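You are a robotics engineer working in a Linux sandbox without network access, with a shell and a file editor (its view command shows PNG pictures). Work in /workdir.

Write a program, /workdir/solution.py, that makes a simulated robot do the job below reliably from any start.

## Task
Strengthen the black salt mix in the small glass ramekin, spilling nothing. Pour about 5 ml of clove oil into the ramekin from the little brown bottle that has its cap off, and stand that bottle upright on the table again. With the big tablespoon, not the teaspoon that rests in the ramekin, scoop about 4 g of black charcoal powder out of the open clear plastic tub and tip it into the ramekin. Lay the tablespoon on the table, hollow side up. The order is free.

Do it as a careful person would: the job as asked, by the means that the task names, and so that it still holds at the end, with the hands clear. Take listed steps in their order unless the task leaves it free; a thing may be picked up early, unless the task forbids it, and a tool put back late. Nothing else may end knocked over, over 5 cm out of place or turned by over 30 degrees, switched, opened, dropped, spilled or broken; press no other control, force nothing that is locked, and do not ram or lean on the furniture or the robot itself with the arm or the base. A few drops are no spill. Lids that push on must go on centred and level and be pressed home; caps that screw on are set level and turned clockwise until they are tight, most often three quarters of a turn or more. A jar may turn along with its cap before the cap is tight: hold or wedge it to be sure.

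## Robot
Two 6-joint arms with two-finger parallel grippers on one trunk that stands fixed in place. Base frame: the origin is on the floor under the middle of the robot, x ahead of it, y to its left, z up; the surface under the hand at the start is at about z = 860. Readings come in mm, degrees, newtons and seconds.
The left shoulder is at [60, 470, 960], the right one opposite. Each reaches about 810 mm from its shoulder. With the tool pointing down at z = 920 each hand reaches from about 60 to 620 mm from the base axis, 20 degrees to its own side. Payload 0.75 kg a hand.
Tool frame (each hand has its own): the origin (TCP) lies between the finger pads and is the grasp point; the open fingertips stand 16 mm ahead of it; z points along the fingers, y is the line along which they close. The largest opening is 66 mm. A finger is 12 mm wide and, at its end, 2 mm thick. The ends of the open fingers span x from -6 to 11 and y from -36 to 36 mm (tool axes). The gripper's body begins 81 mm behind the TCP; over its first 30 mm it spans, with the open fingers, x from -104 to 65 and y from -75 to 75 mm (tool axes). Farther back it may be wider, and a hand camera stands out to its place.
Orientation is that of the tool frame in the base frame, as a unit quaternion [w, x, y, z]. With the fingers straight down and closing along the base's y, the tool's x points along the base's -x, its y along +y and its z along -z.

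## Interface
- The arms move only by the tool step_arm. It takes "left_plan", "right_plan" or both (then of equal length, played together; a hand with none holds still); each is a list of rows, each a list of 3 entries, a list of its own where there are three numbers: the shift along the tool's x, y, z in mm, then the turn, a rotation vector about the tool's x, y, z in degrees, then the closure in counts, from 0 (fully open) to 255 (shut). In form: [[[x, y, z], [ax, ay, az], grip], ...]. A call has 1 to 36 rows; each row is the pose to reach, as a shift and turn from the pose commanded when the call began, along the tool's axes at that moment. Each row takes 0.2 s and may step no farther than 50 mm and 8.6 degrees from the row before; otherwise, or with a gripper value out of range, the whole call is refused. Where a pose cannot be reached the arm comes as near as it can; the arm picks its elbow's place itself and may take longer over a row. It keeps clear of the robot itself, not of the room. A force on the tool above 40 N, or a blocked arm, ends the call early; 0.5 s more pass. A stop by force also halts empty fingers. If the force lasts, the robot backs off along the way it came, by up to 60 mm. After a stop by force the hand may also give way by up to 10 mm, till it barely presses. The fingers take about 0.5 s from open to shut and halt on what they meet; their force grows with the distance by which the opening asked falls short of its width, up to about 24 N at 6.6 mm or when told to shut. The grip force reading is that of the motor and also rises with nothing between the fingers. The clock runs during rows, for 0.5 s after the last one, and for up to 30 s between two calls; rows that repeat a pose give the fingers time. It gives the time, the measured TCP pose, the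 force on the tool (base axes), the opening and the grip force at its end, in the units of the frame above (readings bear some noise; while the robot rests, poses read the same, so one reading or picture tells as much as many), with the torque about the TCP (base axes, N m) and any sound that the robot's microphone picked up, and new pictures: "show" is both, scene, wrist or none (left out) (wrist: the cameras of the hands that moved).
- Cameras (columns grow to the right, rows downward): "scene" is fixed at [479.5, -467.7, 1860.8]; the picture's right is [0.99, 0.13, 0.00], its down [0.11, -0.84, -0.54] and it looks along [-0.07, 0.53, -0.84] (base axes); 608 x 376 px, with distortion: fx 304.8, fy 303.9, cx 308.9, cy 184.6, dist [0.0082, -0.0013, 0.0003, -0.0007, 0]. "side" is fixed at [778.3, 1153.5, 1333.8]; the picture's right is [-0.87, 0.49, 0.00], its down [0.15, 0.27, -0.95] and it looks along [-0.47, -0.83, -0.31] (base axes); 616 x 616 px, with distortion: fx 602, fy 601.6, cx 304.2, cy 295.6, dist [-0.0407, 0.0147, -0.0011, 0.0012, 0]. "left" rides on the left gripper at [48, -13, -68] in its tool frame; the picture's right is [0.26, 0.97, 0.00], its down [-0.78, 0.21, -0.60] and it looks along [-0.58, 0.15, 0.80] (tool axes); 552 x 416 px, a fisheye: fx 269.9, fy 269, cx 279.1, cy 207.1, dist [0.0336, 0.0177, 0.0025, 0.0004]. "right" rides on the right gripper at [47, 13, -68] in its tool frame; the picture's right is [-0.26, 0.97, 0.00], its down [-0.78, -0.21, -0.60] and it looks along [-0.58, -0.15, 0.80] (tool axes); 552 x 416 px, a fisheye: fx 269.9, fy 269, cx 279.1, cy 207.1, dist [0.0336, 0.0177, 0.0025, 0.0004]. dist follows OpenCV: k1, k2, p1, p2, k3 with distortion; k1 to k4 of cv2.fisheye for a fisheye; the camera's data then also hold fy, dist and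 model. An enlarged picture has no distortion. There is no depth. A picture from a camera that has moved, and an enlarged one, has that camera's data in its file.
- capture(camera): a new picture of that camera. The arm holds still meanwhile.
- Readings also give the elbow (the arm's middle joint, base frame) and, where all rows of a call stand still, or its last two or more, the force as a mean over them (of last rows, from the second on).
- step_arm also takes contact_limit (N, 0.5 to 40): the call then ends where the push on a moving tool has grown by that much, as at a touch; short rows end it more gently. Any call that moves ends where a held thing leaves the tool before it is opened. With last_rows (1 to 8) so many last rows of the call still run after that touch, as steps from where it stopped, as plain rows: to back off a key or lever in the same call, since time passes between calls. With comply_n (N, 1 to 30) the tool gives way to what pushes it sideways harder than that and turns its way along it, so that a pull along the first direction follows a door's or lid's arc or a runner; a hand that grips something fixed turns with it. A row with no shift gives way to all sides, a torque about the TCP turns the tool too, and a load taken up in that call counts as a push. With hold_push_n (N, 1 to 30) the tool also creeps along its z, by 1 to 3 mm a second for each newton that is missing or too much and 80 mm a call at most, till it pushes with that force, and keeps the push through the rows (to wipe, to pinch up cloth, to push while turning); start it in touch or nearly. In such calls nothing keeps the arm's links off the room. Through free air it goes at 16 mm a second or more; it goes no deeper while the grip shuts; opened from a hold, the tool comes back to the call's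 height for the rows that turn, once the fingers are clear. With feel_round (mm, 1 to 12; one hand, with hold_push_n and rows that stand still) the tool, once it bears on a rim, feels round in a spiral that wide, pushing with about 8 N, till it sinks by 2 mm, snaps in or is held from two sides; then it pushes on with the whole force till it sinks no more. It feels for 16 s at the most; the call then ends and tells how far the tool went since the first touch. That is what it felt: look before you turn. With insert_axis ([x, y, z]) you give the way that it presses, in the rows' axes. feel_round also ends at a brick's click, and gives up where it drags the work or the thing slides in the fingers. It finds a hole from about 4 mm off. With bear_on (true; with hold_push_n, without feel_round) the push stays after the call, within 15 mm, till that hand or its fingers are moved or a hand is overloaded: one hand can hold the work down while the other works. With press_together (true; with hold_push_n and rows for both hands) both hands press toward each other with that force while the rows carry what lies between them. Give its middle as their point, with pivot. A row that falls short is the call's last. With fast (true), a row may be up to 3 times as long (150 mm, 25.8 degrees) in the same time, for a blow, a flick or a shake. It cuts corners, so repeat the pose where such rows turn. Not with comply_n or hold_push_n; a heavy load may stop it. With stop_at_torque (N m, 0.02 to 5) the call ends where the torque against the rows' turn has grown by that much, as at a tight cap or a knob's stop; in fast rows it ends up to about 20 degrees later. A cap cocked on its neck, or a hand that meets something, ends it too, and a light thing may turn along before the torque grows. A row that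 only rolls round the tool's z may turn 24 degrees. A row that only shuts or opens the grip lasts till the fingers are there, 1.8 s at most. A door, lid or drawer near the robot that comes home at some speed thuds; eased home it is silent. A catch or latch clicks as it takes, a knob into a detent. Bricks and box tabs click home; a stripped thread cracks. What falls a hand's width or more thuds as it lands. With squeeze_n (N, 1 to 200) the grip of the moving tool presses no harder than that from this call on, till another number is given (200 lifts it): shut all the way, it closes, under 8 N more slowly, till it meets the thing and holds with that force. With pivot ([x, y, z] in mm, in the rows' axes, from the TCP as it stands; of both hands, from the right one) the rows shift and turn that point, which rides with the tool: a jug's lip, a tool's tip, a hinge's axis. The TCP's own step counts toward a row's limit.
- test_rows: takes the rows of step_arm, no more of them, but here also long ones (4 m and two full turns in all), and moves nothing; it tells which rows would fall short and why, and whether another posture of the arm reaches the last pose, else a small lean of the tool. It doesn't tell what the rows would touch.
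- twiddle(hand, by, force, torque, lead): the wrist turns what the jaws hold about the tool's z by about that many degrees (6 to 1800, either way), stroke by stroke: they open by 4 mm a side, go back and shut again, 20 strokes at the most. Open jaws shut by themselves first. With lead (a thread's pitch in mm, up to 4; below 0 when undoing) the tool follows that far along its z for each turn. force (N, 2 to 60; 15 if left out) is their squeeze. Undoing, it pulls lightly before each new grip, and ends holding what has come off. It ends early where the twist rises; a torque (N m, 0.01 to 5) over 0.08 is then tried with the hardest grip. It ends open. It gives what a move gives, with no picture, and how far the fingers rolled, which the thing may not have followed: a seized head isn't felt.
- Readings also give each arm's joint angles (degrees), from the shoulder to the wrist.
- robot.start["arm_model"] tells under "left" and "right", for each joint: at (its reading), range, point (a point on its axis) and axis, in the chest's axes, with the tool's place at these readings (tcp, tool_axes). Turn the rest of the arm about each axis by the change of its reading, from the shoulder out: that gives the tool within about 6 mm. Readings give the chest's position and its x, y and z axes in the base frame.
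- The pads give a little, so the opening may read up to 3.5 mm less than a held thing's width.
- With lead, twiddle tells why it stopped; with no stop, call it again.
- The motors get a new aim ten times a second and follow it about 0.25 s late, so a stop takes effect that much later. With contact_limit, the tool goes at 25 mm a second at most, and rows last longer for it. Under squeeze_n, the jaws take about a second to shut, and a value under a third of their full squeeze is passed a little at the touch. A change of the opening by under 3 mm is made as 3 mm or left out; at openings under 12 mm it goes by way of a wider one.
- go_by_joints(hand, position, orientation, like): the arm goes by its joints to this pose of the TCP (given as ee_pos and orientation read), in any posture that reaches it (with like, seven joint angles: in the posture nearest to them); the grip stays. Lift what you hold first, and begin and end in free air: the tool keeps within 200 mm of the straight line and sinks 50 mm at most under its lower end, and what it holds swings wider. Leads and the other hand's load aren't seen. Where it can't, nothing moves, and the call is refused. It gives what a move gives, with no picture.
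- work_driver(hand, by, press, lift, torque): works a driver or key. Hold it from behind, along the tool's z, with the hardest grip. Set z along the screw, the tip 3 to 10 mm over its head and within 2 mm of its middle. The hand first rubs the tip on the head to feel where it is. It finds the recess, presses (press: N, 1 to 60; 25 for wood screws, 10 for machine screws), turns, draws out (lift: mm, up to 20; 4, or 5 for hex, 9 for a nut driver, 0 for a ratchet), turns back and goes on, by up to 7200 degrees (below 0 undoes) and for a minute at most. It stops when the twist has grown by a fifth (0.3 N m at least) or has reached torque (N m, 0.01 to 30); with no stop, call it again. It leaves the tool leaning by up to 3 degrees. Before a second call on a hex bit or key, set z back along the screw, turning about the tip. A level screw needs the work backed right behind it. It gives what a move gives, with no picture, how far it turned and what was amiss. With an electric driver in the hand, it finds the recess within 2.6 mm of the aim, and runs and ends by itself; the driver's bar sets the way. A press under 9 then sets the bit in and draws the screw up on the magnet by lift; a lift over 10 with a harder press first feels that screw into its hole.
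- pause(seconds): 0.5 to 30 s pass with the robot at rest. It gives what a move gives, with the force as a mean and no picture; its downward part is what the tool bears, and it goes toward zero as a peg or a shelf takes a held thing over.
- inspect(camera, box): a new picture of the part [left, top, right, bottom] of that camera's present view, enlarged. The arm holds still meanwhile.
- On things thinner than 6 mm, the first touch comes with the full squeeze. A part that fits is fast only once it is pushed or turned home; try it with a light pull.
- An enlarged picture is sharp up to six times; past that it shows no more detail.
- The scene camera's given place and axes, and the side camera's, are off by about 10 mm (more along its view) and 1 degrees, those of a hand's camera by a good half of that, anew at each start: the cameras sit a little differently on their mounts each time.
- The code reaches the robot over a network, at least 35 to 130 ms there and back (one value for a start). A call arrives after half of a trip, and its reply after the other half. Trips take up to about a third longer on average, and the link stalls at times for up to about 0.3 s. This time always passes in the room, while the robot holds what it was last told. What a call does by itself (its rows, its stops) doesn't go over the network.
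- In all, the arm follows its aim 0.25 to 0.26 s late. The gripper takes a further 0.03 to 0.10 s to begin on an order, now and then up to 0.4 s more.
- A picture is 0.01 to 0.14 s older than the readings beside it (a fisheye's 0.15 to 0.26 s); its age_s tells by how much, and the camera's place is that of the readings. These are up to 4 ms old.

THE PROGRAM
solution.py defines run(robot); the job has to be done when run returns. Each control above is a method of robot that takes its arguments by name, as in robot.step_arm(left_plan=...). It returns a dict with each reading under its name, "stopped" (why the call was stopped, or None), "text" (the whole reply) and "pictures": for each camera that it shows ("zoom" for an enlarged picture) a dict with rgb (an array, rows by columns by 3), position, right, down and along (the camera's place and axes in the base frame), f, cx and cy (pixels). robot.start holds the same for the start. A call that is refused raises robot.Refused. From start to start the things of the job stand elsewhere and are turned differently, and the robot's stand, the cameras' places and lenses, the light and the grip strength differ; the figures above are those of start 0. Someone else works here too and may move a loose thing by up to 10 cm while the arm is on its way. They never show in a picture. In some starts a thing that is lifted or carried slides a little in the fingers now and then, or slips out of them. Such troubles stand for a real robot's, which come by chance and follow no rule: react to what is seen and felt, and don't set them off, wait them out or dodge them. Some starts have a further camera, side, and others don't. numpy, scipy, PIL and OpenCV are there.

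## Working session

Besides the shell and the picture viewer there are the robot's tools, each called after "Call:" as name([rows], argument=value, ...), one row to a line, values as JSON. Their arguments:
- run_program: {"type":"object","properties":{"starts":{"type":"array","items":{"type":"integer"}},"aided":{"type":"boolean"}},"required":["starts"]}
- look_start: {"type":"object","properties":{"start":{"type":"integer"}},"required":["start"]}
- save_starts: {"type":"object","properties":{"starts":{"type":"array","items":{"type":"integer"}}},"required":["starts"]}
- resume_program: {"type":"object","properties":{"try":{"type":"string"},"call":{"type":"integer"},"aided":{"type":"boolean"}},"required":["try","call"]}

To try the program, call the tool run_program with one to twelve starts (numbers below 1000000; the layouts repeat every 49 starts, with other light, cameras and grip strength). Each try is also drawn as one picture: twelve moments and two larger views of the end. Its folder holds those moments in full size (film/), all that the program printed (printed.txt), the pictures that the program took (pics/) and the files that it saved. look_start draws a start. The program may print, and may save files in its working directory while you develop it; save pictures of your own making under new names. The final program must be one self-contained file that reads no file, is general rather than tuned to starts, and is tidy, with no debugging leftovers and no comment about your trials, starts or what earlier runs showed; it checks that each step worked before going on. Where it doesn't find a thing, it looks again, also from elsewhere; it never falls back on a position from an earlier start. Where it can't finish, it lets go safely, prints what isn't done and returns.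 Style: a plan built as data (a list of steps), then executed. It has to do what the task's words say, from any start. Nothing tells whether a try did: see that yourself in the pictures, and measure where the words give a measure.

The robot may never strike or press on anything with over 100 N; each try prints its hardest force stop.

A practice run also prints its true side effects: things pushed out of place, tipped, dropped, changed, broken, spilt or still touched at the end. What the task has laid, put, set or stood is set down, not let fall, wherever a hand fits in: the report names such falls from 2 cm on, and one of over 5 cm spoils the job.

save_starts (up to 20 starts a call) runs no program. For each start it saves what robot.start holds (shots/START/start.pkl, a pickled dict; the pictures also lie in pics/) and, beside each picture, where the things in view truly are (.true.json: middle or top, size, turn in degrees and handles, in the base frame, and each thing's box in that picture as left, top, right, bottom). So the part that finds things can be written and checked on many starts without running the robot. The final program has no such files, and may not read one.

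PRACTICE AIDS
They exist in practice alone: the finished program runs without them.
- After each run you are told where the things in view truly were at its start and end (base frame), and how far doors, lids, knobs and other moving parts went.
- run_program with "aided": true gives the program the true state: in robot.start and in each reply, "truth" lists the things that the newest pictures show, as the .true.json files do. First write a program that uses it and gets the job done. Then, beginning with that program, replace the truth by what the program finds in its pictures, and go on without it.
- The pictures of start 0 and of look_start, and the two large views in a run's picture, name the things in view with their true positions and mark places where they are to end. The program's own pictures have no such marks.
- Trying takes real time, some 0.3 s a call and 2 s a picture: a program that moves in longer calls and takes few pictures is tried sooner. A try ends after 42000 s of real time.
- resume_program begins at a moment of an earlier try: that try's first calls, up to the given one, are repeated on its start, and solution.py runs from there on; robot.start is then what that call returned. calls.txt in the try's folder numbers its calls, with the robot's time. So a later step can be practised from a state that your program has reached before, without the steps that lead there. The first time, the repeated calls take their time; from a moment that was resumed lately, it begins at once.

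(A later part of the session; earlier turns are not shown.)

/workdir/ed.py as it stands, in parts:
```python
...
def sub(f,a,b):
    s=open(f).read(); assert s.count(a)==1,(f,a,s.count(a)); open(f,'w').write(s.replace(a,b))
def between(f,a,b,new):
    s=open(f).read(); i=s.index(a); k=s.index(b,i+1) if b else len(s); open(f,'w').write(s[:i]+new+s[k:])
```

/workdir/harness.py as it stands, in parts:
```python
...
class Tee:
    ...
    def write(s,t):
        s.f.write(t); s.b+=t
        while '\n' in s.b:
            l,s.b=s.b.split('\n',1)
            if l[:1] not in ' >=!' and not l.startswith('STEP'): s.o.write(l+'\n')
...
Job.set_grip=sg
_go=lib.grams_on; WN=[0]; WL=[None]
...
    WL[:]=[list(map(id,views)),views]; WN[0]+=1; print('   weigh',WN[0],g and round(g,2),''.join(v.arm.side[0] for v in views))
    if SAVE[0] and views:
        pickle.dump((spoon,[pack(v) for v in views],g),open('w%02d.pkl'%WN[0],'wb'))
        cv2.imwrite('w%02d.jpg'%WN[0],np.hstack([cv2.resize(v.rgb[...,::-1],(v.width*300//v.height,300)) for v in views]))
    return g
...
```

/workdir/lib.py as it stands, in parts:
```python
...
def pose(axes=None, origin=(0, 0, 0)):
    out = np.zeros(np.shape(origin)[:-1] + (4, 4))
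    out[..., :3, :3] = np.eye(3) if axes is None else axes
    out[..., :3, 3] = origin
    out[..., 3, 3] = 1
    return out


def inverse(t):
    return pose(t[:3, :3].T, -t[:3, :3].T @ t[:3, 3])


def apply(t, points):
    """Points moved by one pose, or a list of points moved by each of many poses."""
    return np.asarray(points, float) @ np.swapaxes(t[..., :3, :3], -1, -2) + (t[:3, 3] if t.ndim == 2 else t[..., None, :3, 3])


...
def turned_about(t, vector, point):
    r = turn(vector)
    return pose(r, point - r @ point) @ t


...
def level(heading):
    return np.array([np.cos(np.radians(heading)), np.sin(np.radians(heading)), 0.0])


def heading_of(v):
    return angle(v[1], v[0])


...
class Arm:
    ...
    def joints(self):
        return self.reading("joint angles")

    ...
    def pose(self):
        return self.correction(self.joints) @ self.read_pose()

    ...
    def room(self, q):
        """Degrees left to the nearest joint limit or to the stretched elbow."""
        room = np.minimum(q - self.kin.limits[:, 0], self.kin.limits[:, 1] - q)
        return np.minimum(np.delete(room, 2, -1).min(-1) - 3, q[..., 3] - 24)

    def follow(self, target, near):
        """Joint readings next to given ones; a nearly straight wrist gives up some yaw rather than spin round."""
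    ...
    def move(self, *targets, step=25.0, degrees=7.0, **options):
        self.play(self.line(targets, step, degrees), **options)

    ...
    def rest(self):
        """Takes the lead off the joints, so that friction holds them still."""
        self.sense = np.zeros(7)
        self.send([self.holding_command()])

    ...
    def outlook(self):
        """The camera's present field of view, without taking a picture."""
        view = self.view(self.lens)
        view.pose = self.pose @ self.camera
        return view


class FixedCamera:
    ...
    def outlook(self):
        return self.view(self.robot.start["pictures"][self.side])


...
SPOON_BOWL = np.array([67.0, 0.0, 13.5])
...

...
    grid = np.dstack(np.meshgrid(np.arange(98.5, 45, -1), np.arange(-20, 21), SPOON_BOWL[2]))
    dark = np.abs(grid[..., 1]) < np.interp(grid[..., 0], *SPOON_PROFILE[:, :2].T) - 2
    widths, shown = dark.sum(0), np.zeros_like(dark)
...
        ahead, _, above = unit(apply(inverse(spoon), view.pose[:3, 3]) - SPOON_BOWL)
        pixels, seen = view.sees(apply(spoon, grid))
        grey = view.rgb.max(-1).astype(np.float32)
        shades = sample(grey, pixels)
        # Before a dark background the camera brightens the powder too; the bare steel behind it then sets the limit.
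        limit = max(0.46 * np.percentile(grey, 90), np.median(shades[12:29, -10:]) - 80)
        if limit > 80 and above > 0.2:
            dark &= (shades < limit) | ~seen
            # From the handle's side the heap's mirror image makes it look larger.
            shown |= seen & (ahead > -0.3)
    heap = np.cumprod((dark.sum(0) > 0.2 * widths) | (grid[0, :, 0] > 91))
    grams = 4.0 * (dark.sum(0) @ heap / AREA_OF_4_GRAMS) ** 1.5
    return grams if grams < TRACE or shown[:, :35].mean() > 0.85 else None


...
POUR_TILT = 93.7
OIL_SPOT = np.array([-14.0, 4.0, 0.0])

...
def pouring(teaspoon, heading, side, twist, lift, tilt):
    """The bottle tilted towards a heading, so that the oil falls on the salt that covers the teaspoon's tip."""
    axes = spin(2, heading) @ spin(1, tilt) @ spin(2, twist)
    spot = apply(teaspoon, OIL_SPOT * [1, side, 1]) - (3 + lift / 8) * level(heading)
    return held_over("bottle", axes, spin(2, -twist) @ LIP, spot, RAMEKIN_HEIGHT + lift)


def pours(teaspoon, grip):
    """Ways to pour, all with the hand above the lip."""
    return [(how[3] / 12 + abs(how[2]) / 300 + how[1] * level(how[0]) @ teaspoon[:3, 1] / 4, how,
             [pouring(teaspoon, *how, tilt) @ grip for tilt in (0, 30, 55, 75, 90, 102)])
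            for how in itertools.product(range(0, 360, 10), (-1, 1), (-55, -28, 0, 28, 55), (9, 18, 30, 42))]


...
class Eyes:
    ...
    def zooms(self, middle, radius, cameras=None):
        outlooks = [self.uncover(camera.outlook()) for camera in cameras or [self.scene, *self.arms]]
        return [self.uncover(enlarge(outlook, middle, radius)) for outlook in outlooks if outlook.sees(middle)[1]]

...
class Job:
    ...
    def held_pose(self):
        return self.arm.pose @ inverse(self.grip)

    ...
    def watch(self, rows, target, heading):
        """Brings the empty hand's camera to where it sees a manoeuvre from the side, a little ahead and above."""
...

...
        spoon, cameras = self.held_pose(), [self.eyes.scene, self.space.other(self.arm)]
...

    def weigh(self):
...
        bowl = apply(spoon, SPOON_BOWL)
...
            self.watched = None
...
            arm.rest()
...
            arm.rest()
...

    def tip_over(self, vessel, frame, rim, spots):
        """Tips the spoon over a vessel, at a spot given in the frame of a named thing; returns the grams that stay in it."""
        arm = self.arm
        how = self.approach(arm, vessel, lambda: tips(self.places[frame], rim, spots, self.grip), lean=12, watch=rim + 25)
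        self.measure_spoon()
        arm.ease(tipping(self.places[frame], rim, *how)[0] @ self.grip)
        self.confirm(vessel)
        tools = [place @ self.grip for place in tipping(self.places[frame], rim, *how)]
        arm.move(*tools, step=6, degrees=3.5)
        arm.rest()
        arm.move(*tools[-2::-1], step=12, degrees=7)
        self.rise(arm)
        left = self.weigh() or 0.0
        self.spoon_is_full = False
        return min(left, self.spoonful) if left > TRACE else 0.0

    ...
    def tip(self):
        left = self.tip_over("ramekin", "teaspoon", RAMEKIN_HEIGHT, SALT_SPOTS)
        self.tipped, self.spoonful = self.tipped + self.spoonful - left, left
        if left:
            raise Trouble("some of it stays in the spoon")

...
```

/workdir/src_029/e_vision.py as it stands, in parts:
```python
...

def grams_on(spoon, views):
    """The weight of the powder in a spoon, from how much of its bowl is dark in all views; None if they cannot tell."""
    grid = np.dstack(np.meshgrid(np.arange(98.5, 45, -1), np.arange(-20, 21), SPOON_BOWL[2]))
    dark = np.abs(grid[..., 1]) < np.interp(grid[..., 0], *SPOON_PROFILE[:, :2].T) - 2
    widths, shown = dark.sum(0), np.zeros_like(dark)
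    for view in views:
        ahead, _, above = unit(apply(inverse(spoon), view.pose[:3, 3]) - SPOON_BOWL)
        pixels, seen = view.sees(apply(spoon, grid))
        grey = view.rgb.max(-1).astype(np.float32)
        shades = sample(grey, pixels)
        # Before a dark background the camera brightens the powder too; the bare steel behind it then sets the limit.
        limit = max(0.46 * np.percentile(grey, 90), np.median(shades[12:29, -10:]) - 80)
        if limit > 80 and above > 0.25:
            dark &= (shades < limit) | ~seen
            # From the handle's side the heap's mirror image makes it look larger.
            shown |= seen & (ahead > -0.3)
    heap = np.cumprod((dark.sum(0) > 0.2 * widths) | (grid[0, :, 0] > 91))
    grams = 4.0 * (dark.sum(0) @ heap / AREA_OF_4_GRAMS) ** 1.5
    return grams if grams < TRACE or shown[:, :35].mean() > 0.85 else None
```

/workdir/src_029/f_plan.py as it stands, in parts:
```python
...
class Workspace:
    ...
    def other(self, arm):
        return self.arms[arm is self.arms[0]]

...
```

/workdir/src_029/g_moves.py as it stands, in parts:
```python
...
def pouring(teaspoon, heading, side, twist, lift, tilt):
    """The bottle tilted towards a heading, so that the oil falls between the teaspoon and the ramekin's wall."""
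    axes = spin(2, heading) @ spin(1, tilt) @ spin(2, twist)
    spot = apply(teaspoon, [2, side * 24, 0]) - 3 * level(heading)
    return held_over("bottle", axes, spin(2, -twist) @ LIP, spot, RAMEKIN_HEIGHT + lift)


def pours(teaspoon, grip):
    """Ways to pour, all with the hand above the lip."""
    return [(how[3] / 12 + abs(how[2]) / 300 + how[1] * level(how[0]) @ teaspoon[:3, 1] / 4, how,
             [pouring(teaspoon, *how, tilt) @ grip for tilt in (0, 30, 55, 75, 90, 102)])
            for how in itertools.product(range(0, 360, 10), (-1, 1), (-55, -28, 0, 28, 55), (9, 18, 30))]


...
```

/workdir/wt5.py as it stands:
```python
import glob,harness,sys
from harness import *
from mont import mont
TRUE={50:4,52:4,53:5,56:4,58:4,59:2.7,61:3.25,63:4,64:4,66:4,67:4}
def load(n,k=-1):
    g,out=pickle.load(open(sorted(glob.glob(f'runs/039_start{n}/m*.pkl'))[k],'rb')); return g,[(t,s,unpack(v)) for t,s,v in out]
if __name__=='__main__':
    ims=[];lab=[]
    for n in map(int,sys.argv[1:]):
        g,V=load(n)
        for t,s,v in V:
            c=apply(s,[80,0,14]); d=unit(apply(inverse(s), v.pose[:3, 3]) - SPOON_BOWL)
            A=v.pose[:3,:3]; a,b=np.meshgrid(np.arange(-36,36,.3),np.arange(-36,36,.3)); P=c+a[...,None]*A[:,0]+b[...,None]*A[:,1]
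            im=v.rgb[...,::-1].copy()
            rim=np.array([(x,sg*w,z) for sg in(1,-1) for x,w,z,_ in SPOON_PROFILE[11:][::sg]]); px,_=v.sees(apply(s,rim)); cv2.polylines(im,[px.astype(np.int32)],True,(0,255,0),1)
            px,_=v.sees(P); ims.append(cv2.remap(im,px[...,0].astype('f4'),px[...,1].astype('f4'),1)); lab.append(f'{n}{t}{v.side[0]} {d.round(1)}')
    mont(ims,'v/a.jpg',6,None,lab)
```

```bash
cd /workdir; cat > e7.py <<'E'
from ed import *
between(e,"def grams_on(spoon, views):","    grid = np.dstack(np.meshgrid(np.arange(98.5",'''def grams_on(looks):
    """The weight of the powder in a spoon, from how much of its bowl is dark in all (spoon, view) pairs; None if they cannot tell."""
''')
sub(e,"    for view in views:\n        ahead, _, above","    for spoon, view in looks:\n        ahead, _, above")
sub(e,"above > 0.25:","above > 0.2:")
between(j,"    def weigh(self):","    def tip_over(",'''    def looks_into_spoon(self):
        spoon, cameras = self.held_pose(), [self.eyes.scene, self.space.other(self.arm)]
        return [(spoon, view) for view in self.eyes.zooms(apply(spoon, SPOON_BOWL), 55, cameras)]

    def weigh(self):
        """The grams in the spoon, or None. A heap is also rolled a little away from the other hand, to be seen in profile."""
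        arm, spoon, looks = self.arm, self.held_pose(), self.looks_into_spoon()
        bowl = apply(spoon, SPOON_BOWL)
        if grams_on(looks) is None:
            self.watched = None
            self.watch(arm.joints[None], bowl, heading_of(spoon[:3, 0]))
            looks = self.looks_into_spoon()
        side = np.sign(apply(inverse(spoon), self.space.other(arm).outlook().pose[:3, 3])[1])
        upright, rolled = arm.pose, turned_about(arm.pose, 24 * side * spoon[:3, 0], bowl)
        if (grams_on(looks) or 0) > 2 and arm.room(arm.follow(rolled, arm.joints)) > 0:
            arm.move(rolled, step=6, degrees=3.5)
            arm.rest()
            looks += self.looks_into_spoon()
            arm.move(upright, step=6, degrees=3.5)
            arm.rest()
        return grams_on(looks)

''')
sub(g,"OIL_SPOT = np.array([-14.0, 4.0, 0.0])","OIL_SPOT = np.array([-14.0, 4.0, 0.0])")
sub(g,"so that the oil falls between the teaspoon and the ramekin's wall.","so that the oil falls on the salt that covers the teaspoon's tip.")
sub(g,"- 4 * level(heading)","- (3 + lift / 8) * level(heading)")
sub(g,"(9, 18, 30))]","(9, 18, 30, 42))]")
E
python3 e7.py; sh build.sh; python3 - <<'E'
s=open('harness.py').read()
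s=s.replace("def go_(spoon,views):\n    g=_go(spoon,views); WN","def go_(looks):\n    g=_go(looks); views=[v for _,v in looks]; spoon=[s for s,_ in looks]\n    if WL[0]==list(map(id,views)): return g\n    WL[:]=[list(map(id,views)),views]; WN").replace("WN=[0]\n","WN=[0]; WL=[None]\n")
open('harness.py','w').write(s)
E
cat > wt8.py <<'E'
from wt5 import *
import inspect
src=inspect.getsource(harness._go)
for dz in (0,1,2,3):
    ns=dict(lib.__dict__); exec(src.replace("np.arange(-20, 21), SPOON_BOWL[2]","np.arange(-20, 21), SPOON_BOWL[2]+%d"%dz),ns); R=[]
    for n in TRUE:
        g,V=load(n); D={t+v.side[0]:(s,v) for t,s,v in V}
        R.append((TRUE[n],ns['grams_on']([D[k] for k in('stds','stdl','r+s','r+l')])))
    R=np.array(R); k=R[:,0].sum()/R[:,1].sum(); print(dz,round(k,3),(k*R[:,1]).round(1),np.sqrt(np.mean((k*R[:,1]-R[:,0])**2)).round(2))
print(R[:,0])
E
OMP_NUM_THREADS=1 python3 wt8.py; sed -n 1,176p src/f_plan.py; cat replay.py
```

```text
0 1.092 [3.5 3.8 4.2 4.9 4.5 2.7 3.5 3.9 3.4 4.4 4.1] 0.5
1 1.13 [3.5 3.9 4.1 4.8 4.4 2.5 3.6 3.7 3.2 5.1 4. ] 0.61
2 1.2 [3.5 4.  4.1 4.7 4.4 2.4 3.7 3.5 3.1 5.7 3.9] 0.73
3 1.298 [3.7 4.2 4.2 4.7 4.2 2.1 3.8 3.3 2.9 6.  3.9] 0.84
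[4.   4.   5.   4.   4.   2.7  3.25 4.   4.   4.   4.  ]


# ---------------------------------------------------------------- keeping clear of things

# Each thing as upright posts (x, y, radius, height) where it stands, and as balls (x, y, z, radius) when carried.
POSTS = {
    "tub": [(0, 0, TUB_RADIUS, TUB_HEIGHT)],
    "ramekin": [(0, 0, RAMEKIN_RADIUS, RAMEKIN_HEIGHT)],
    "teaspoon": [(x, 0, 7, top + 1) for x, _, top, _ in TEASPOON_PROFILE],
    "bottle": [(0, 0, BOTTLE_RADIUS, BOTTLE_HEIGHT)],
    "spoon": [(x, 0, 12, 15 + 0.12 * x) for x in range(-90, 40, 20)] + [(56, 0, 23, 15), (78, 0, 23, 15)],
}
BALLS = {
    "bottle": np.array([(0, 0, 9, 15), (0, 0, 21, 14), (0, 0, 33, 14), (0, 0, 47, 9), (0, 0, 55, 9)], float),
    "spoon": np.array([(x, 0, 14 + 0.15 * x, 7) for x in range(-30, 40, 13)]
                      + [(x, y, 9, 12) for x in (52, 68, 82) for y in (-10, 10)] + [(92, 0, 11, 9)], float),
}
LEAST_CLEARANCE, AMPLE_CLEARANCE = 5.0, 25.0
TRAVEL_HEIGHT = TUB_HEIGHT + 12
LARGEST_SHIFT = 100.0
UNSEEN_CLUTTER = np.array([(1e4 + 200, 0, 1e4, 100), (1e4 + 650, 0, 1e4, 300)])

# Degrees by which a point looked at lies above and beside the picture's middle, and the roll about the line of sight.
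CAMERA_TURNS = [(rise, aside, roll) for rise, aside in ((17, 0), (23, 0), (24, 22), (24, -22))
                for roll in (0, 45, -45, 90, -90, 135, -135, 180)]


def posts_of(name, place):
    posts = np.array(POSTS[name], float)
    tops = apply(place, posts[:, [0, 1, 3]])
    return np.c_[tops[:, :2], posts[:, 2], tops[:, 2] - TABLE]


def lowest(place, balls):
    return (balls[:, :3] @ place[2, :3] - balls[:, 3]).min() + place[2, 3] - TABLE


def raised(arm, tool):
    """The pose straight above at which the hand and its load pass over all the things of the job."""
    return shifted(tool, max(TRAVEL_HEIGHT - lowest(tool, arm.hand(arm.load)), 0) * UP)


def carried(name, in_hand):
    return np.c_[apply(in_hand, BALLS[name][:, :3]), BALLS[name][:, 3]]


def post_distance(points, posts):
    """How far each point is from the nearest of some upright posts."""
    flat = points.reshape(-1, 3)
    if len(posts) == 0:
        return np.full(points.shape[:-1], 1e3)
    aside, above = cdist(flat[:, :2], posts[:, :2]) - posts[:, 2], flat[:, 2:] - TABLE - posts[:, 3]
    apart = np.hypot(np.maximum(aside, 0), np.maximum(above, 0)) + np.minimum(np.maximum(aside, above), 0)
    return apart.min(1).reshape(points.shape[:-1])


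def ball_distance(points, centres, radii):
    radii = np.broadcast_to(radii, centres.shape[:-1]).ravel()
    return (cdist(points.reshape(-1, 3), centres.reshape(-1, 3)) - radii).min(1).reshape(points.shape[:-1])


class Workspace:
    """Where the things stand, and ways for an arm that keep clear of them and of the other arm."""

    def __init__(self, arms):
        self.arms = arms
        self.places = {}
        self.corners = None
        self.clutter = UNSEEN_CLUTTER

    def other(self, arm):
        return self.arms[arm is self.arms[0]]

    def posts(self, without=(), margin=0.0):
        return np.vstack([self.clutter] + [posts_of(name, place) + [0, 0, margin, 0]
                                           for name, place in self.places.items() if name not in without])

    def vacancy(self, name, place):
        """How much room a thing would have there, from the others and from the table's edge."""
        own = posts_of(name, place)
        feet = np.c_[own[:, :2], np.full(len(own), TABLE)]
        return (np.minimum(post_distance(feet, self.posts([name])), inset(feet, self.corners)) - own[:, 2]).min()

    def clearance(self, arm, rows, load=None, touch=(), margin=0.0, other_rows=None):
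        """The least gap at each row; the load, or else the fingers, may touch what is named."""
        other, load = self.other(arm), arm.load if load is None else load
        centres, radii = arm.balls(np.array(rows), load)
        theirs = other.balls(other.joints if other_rows is None else other_rows, other.load)
        front = len(load) or 2 * len(FINGER)
        above = centres[..., 2] - TABLE
        above[:, :len(load) + 2 * len(FINGER)] += 1e3 * ("table" in touch)
        things = np.c_[post_distance(centres[:, :front], self.posts(touch, margin)),
                       post_distance(centres[:, front:], self.posts((), margin))]
        gaps = np.minimum(np.minimum(above, things), ball_distance(centres, *theirs) - 15) - radii
        hand, limbs = slice(0, -16), slice(-13, None)
        own = np.linalg.norm(centres[:, hand, None] - centres[:, None, limbs], axis=-1) - radii[hand, None] - radii[limbs]
        return np.minimum(gaps.min(1), own.min((1, 2)) + 15)

    def choose(self, arm, options, **bulk):
        """Yields (cost, what, joint readings) for each (cost, what, tool poses) that the arm can run through, the best first."""
        queue, poses = [], np.array([option[2] for option in options])
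        for bent in (1, -1) if options else ():
            rows = arm.solve(poses, bent)
            room = np.minimum(arm.room(rows), np.abs(rows[..., 5]) - 11).min(1)
            smooth = np.abs(np.diff(rows, axis=1)).max((1, 2), initial=0) < 80
            effort = ((1 - np.minimum(room / 15, 1)) ** 2 + np.clip(STRETCHED - rows[..., 3].min(1), 0, 10) / 30
                      + np.abs(rows[:, 0] - arm.joints).sum(1) / 1500 + 0.4 * (len(arm.load) and bent * arm.joints[5] < 0))
            for k in np.flatnonzero(smooth & (room > 0)):
                queue.append((options[k][0] + effort[k], len(queue), False, options[k][1], rows[k]))
        heapq.heapify(queue)
        while queue:
            cost, order, checked, what, rows = heapq.heappop(queue)
            if checked:
                yield cost, what, rows
                continue
            least = self.clearance(arm, rows, **bulk).min()
            if least > LEAST_CLEARANCE:
                heapq.heappush(queue, (cost + 2 * (1 - min(least / AMPLE_CLEARANCE, 1)) ** 2, order, True, what, rows))

    def is_free(self, arm, rows):
        """Whether a way keeps ample clearance except near its ends, even if a thing is moved meanwhile."""
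        tools = arm.forward(np.array(rows))[:, :3, 3]
        for margin in (LARGEST_SHIFT, 0.0):
            gaps = self.clearance(arm, rows, margin=margin)
            needed = [gaps[k] + 0.15 * np.linalg.norm(tools - tools[k], axis=1) for k in (0, -1)]
            if (gaps < np.minimum(np.minimum(*needed), AMPLE_CLEARANCE) - 3).any():
                return False
        return True

    def route(self, arm, goal, lean=180.0):
        """Rows of a free way through joint space on which the load leans no more than that, or None."""
        since, upward = arm.joints, arm.forward(arm.joints)[2, :3]
        random = np.random.default_rng(0)
        pace = (25.0, 5.0) if len(arm.load) else (40.0, 7.5)
        for trial in range(200):
            detour = random.uniform([-20, -70, 0, -40, -20, -35, -20], [20, 0, 0, 25, 20, 35, 20], (2, 7))
            shares = random.uniform([0, 0.5], [0.5, 1])[:, None]
            stops = [since, *(since + shares * (goal - since) + min(trial / 50, 1) * detour), goal]
            probes = np.concatenate([np.linspace(a, b, 8) for a, b in zip(stops, stops[1:])])
            if (arm.forward(probes)[:, 2, :3] @ upward).min() < np.cos(np.radians(lean)):
                continue
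            if trial and arm.room(np.array(stops[1:3])).min() < 0:
                continue
            rows = [q for a, b in zip(stops, stops[1:]) for q in arm.swing(b, a, *pace)]
            if self.is_free(arm, [since] + rows):
                return rows
        return None

    def carry(self, arm, goal):
        """Rows of a free way on which the tool turns no more than it has to, or None."""
        ends = [arm.forward(arm.joints), arm.forward(goal)]
        for lift in (0, 20, 50, 100, 160):
            top = max(end[2, 3] for end in ends) + lift
            try:
                rows = arm.line([shifted(end, (top - end[2, 3]) * UP) for end in ends] + ends[1:], 16, 4)
            except Trouble:
                continue
            if np.abs(rows[-1] - goal).max() < 25 and self.is_free(arm, [arm.joints] + rows):
                return rows + arm.swing(goal, rows[-1])
        return None

    def manoeuvre(self, arm, options, touch=(), lean=180.0):
        """The best of the (cost, what, tool poses) options, begun from travel height: what, the way there, its rows."""
        options = [(cost, what, [raised(arm, poses[0]), *poses]) for cost, what, poses in options]
        least, best = np.inf, None
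        for cost, what, rows in itertools.islice(self.choose(arm, options, touch=touch), 40):
            if cost > least:
                break
            if way := (len(arm.load) and self.carry(arm, rows[0])) or self.route(arm, rows[0], lean):
                straight_wrist = len(arm.load) and np.abs(way)[:, 5].min() < 10
                if not straight_wrist:
                    return what, way, rows
                least, best = min(least, cost + 1.0), best or (what, way, rows)
        if not best:
            raise Trouble(f"the {arm.side} arm has no free way there")
        return best
from harness import *
d=os.path.abspath(sys.argv[1]); r=Replay(d); os.makedirs('/tmp/rp',exist_ok=True); os.chdir('/tmp/rp'); os.system('rm -f /tmp/rp/*')
try: lib.run(r)
except End as e: print('end of log',e)
```

```bash
cd /workdir; ls; wc -l src/*
```

```text
__pycache__
build.sh
cal
caltest.py
dettest.py
dev.py
e1.py
e2.py
e3.py
e4.py
e5.py
e6.py
e7.py
ed.py
empty.py
fake.py
fit.py
fit2.py
fits
fr.py
ft.py
ft2.py
harness.py
lib.py
mont.py
pics
replay.py
retip.py
runs
s1.txt
s2.txt
sfm.py
sfm2.py
shots
show.py
showlog.py
sim.py
simstubs.py
slots
solution.py
src
src_023
src_026
src_028
src_029
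start0
t.py
t2.py
t3.py
t4.py
t5.py
t_bs.py
t_cmd.py
t_fr.py
t_gap.py
v
wcal.py
woil.py
woil2.py
woil3.py
wrap.py
wrap2.py
wt2.py
wt3.py
wt4.py
wt5.py
wt6.py
wt7.py
wt8.py
   225 src/a_geom.py
   256 src/b_arm.py
   174 src/c_calib.py
    49 src/d_shapes.py
   270 src/e_vision.py
   195 src/f_plan.py
   181 src/g_moves.py
   168 src/h_eyes.py
   477 src/i_job.py
    70 src/z_run.py
  2065 total
```

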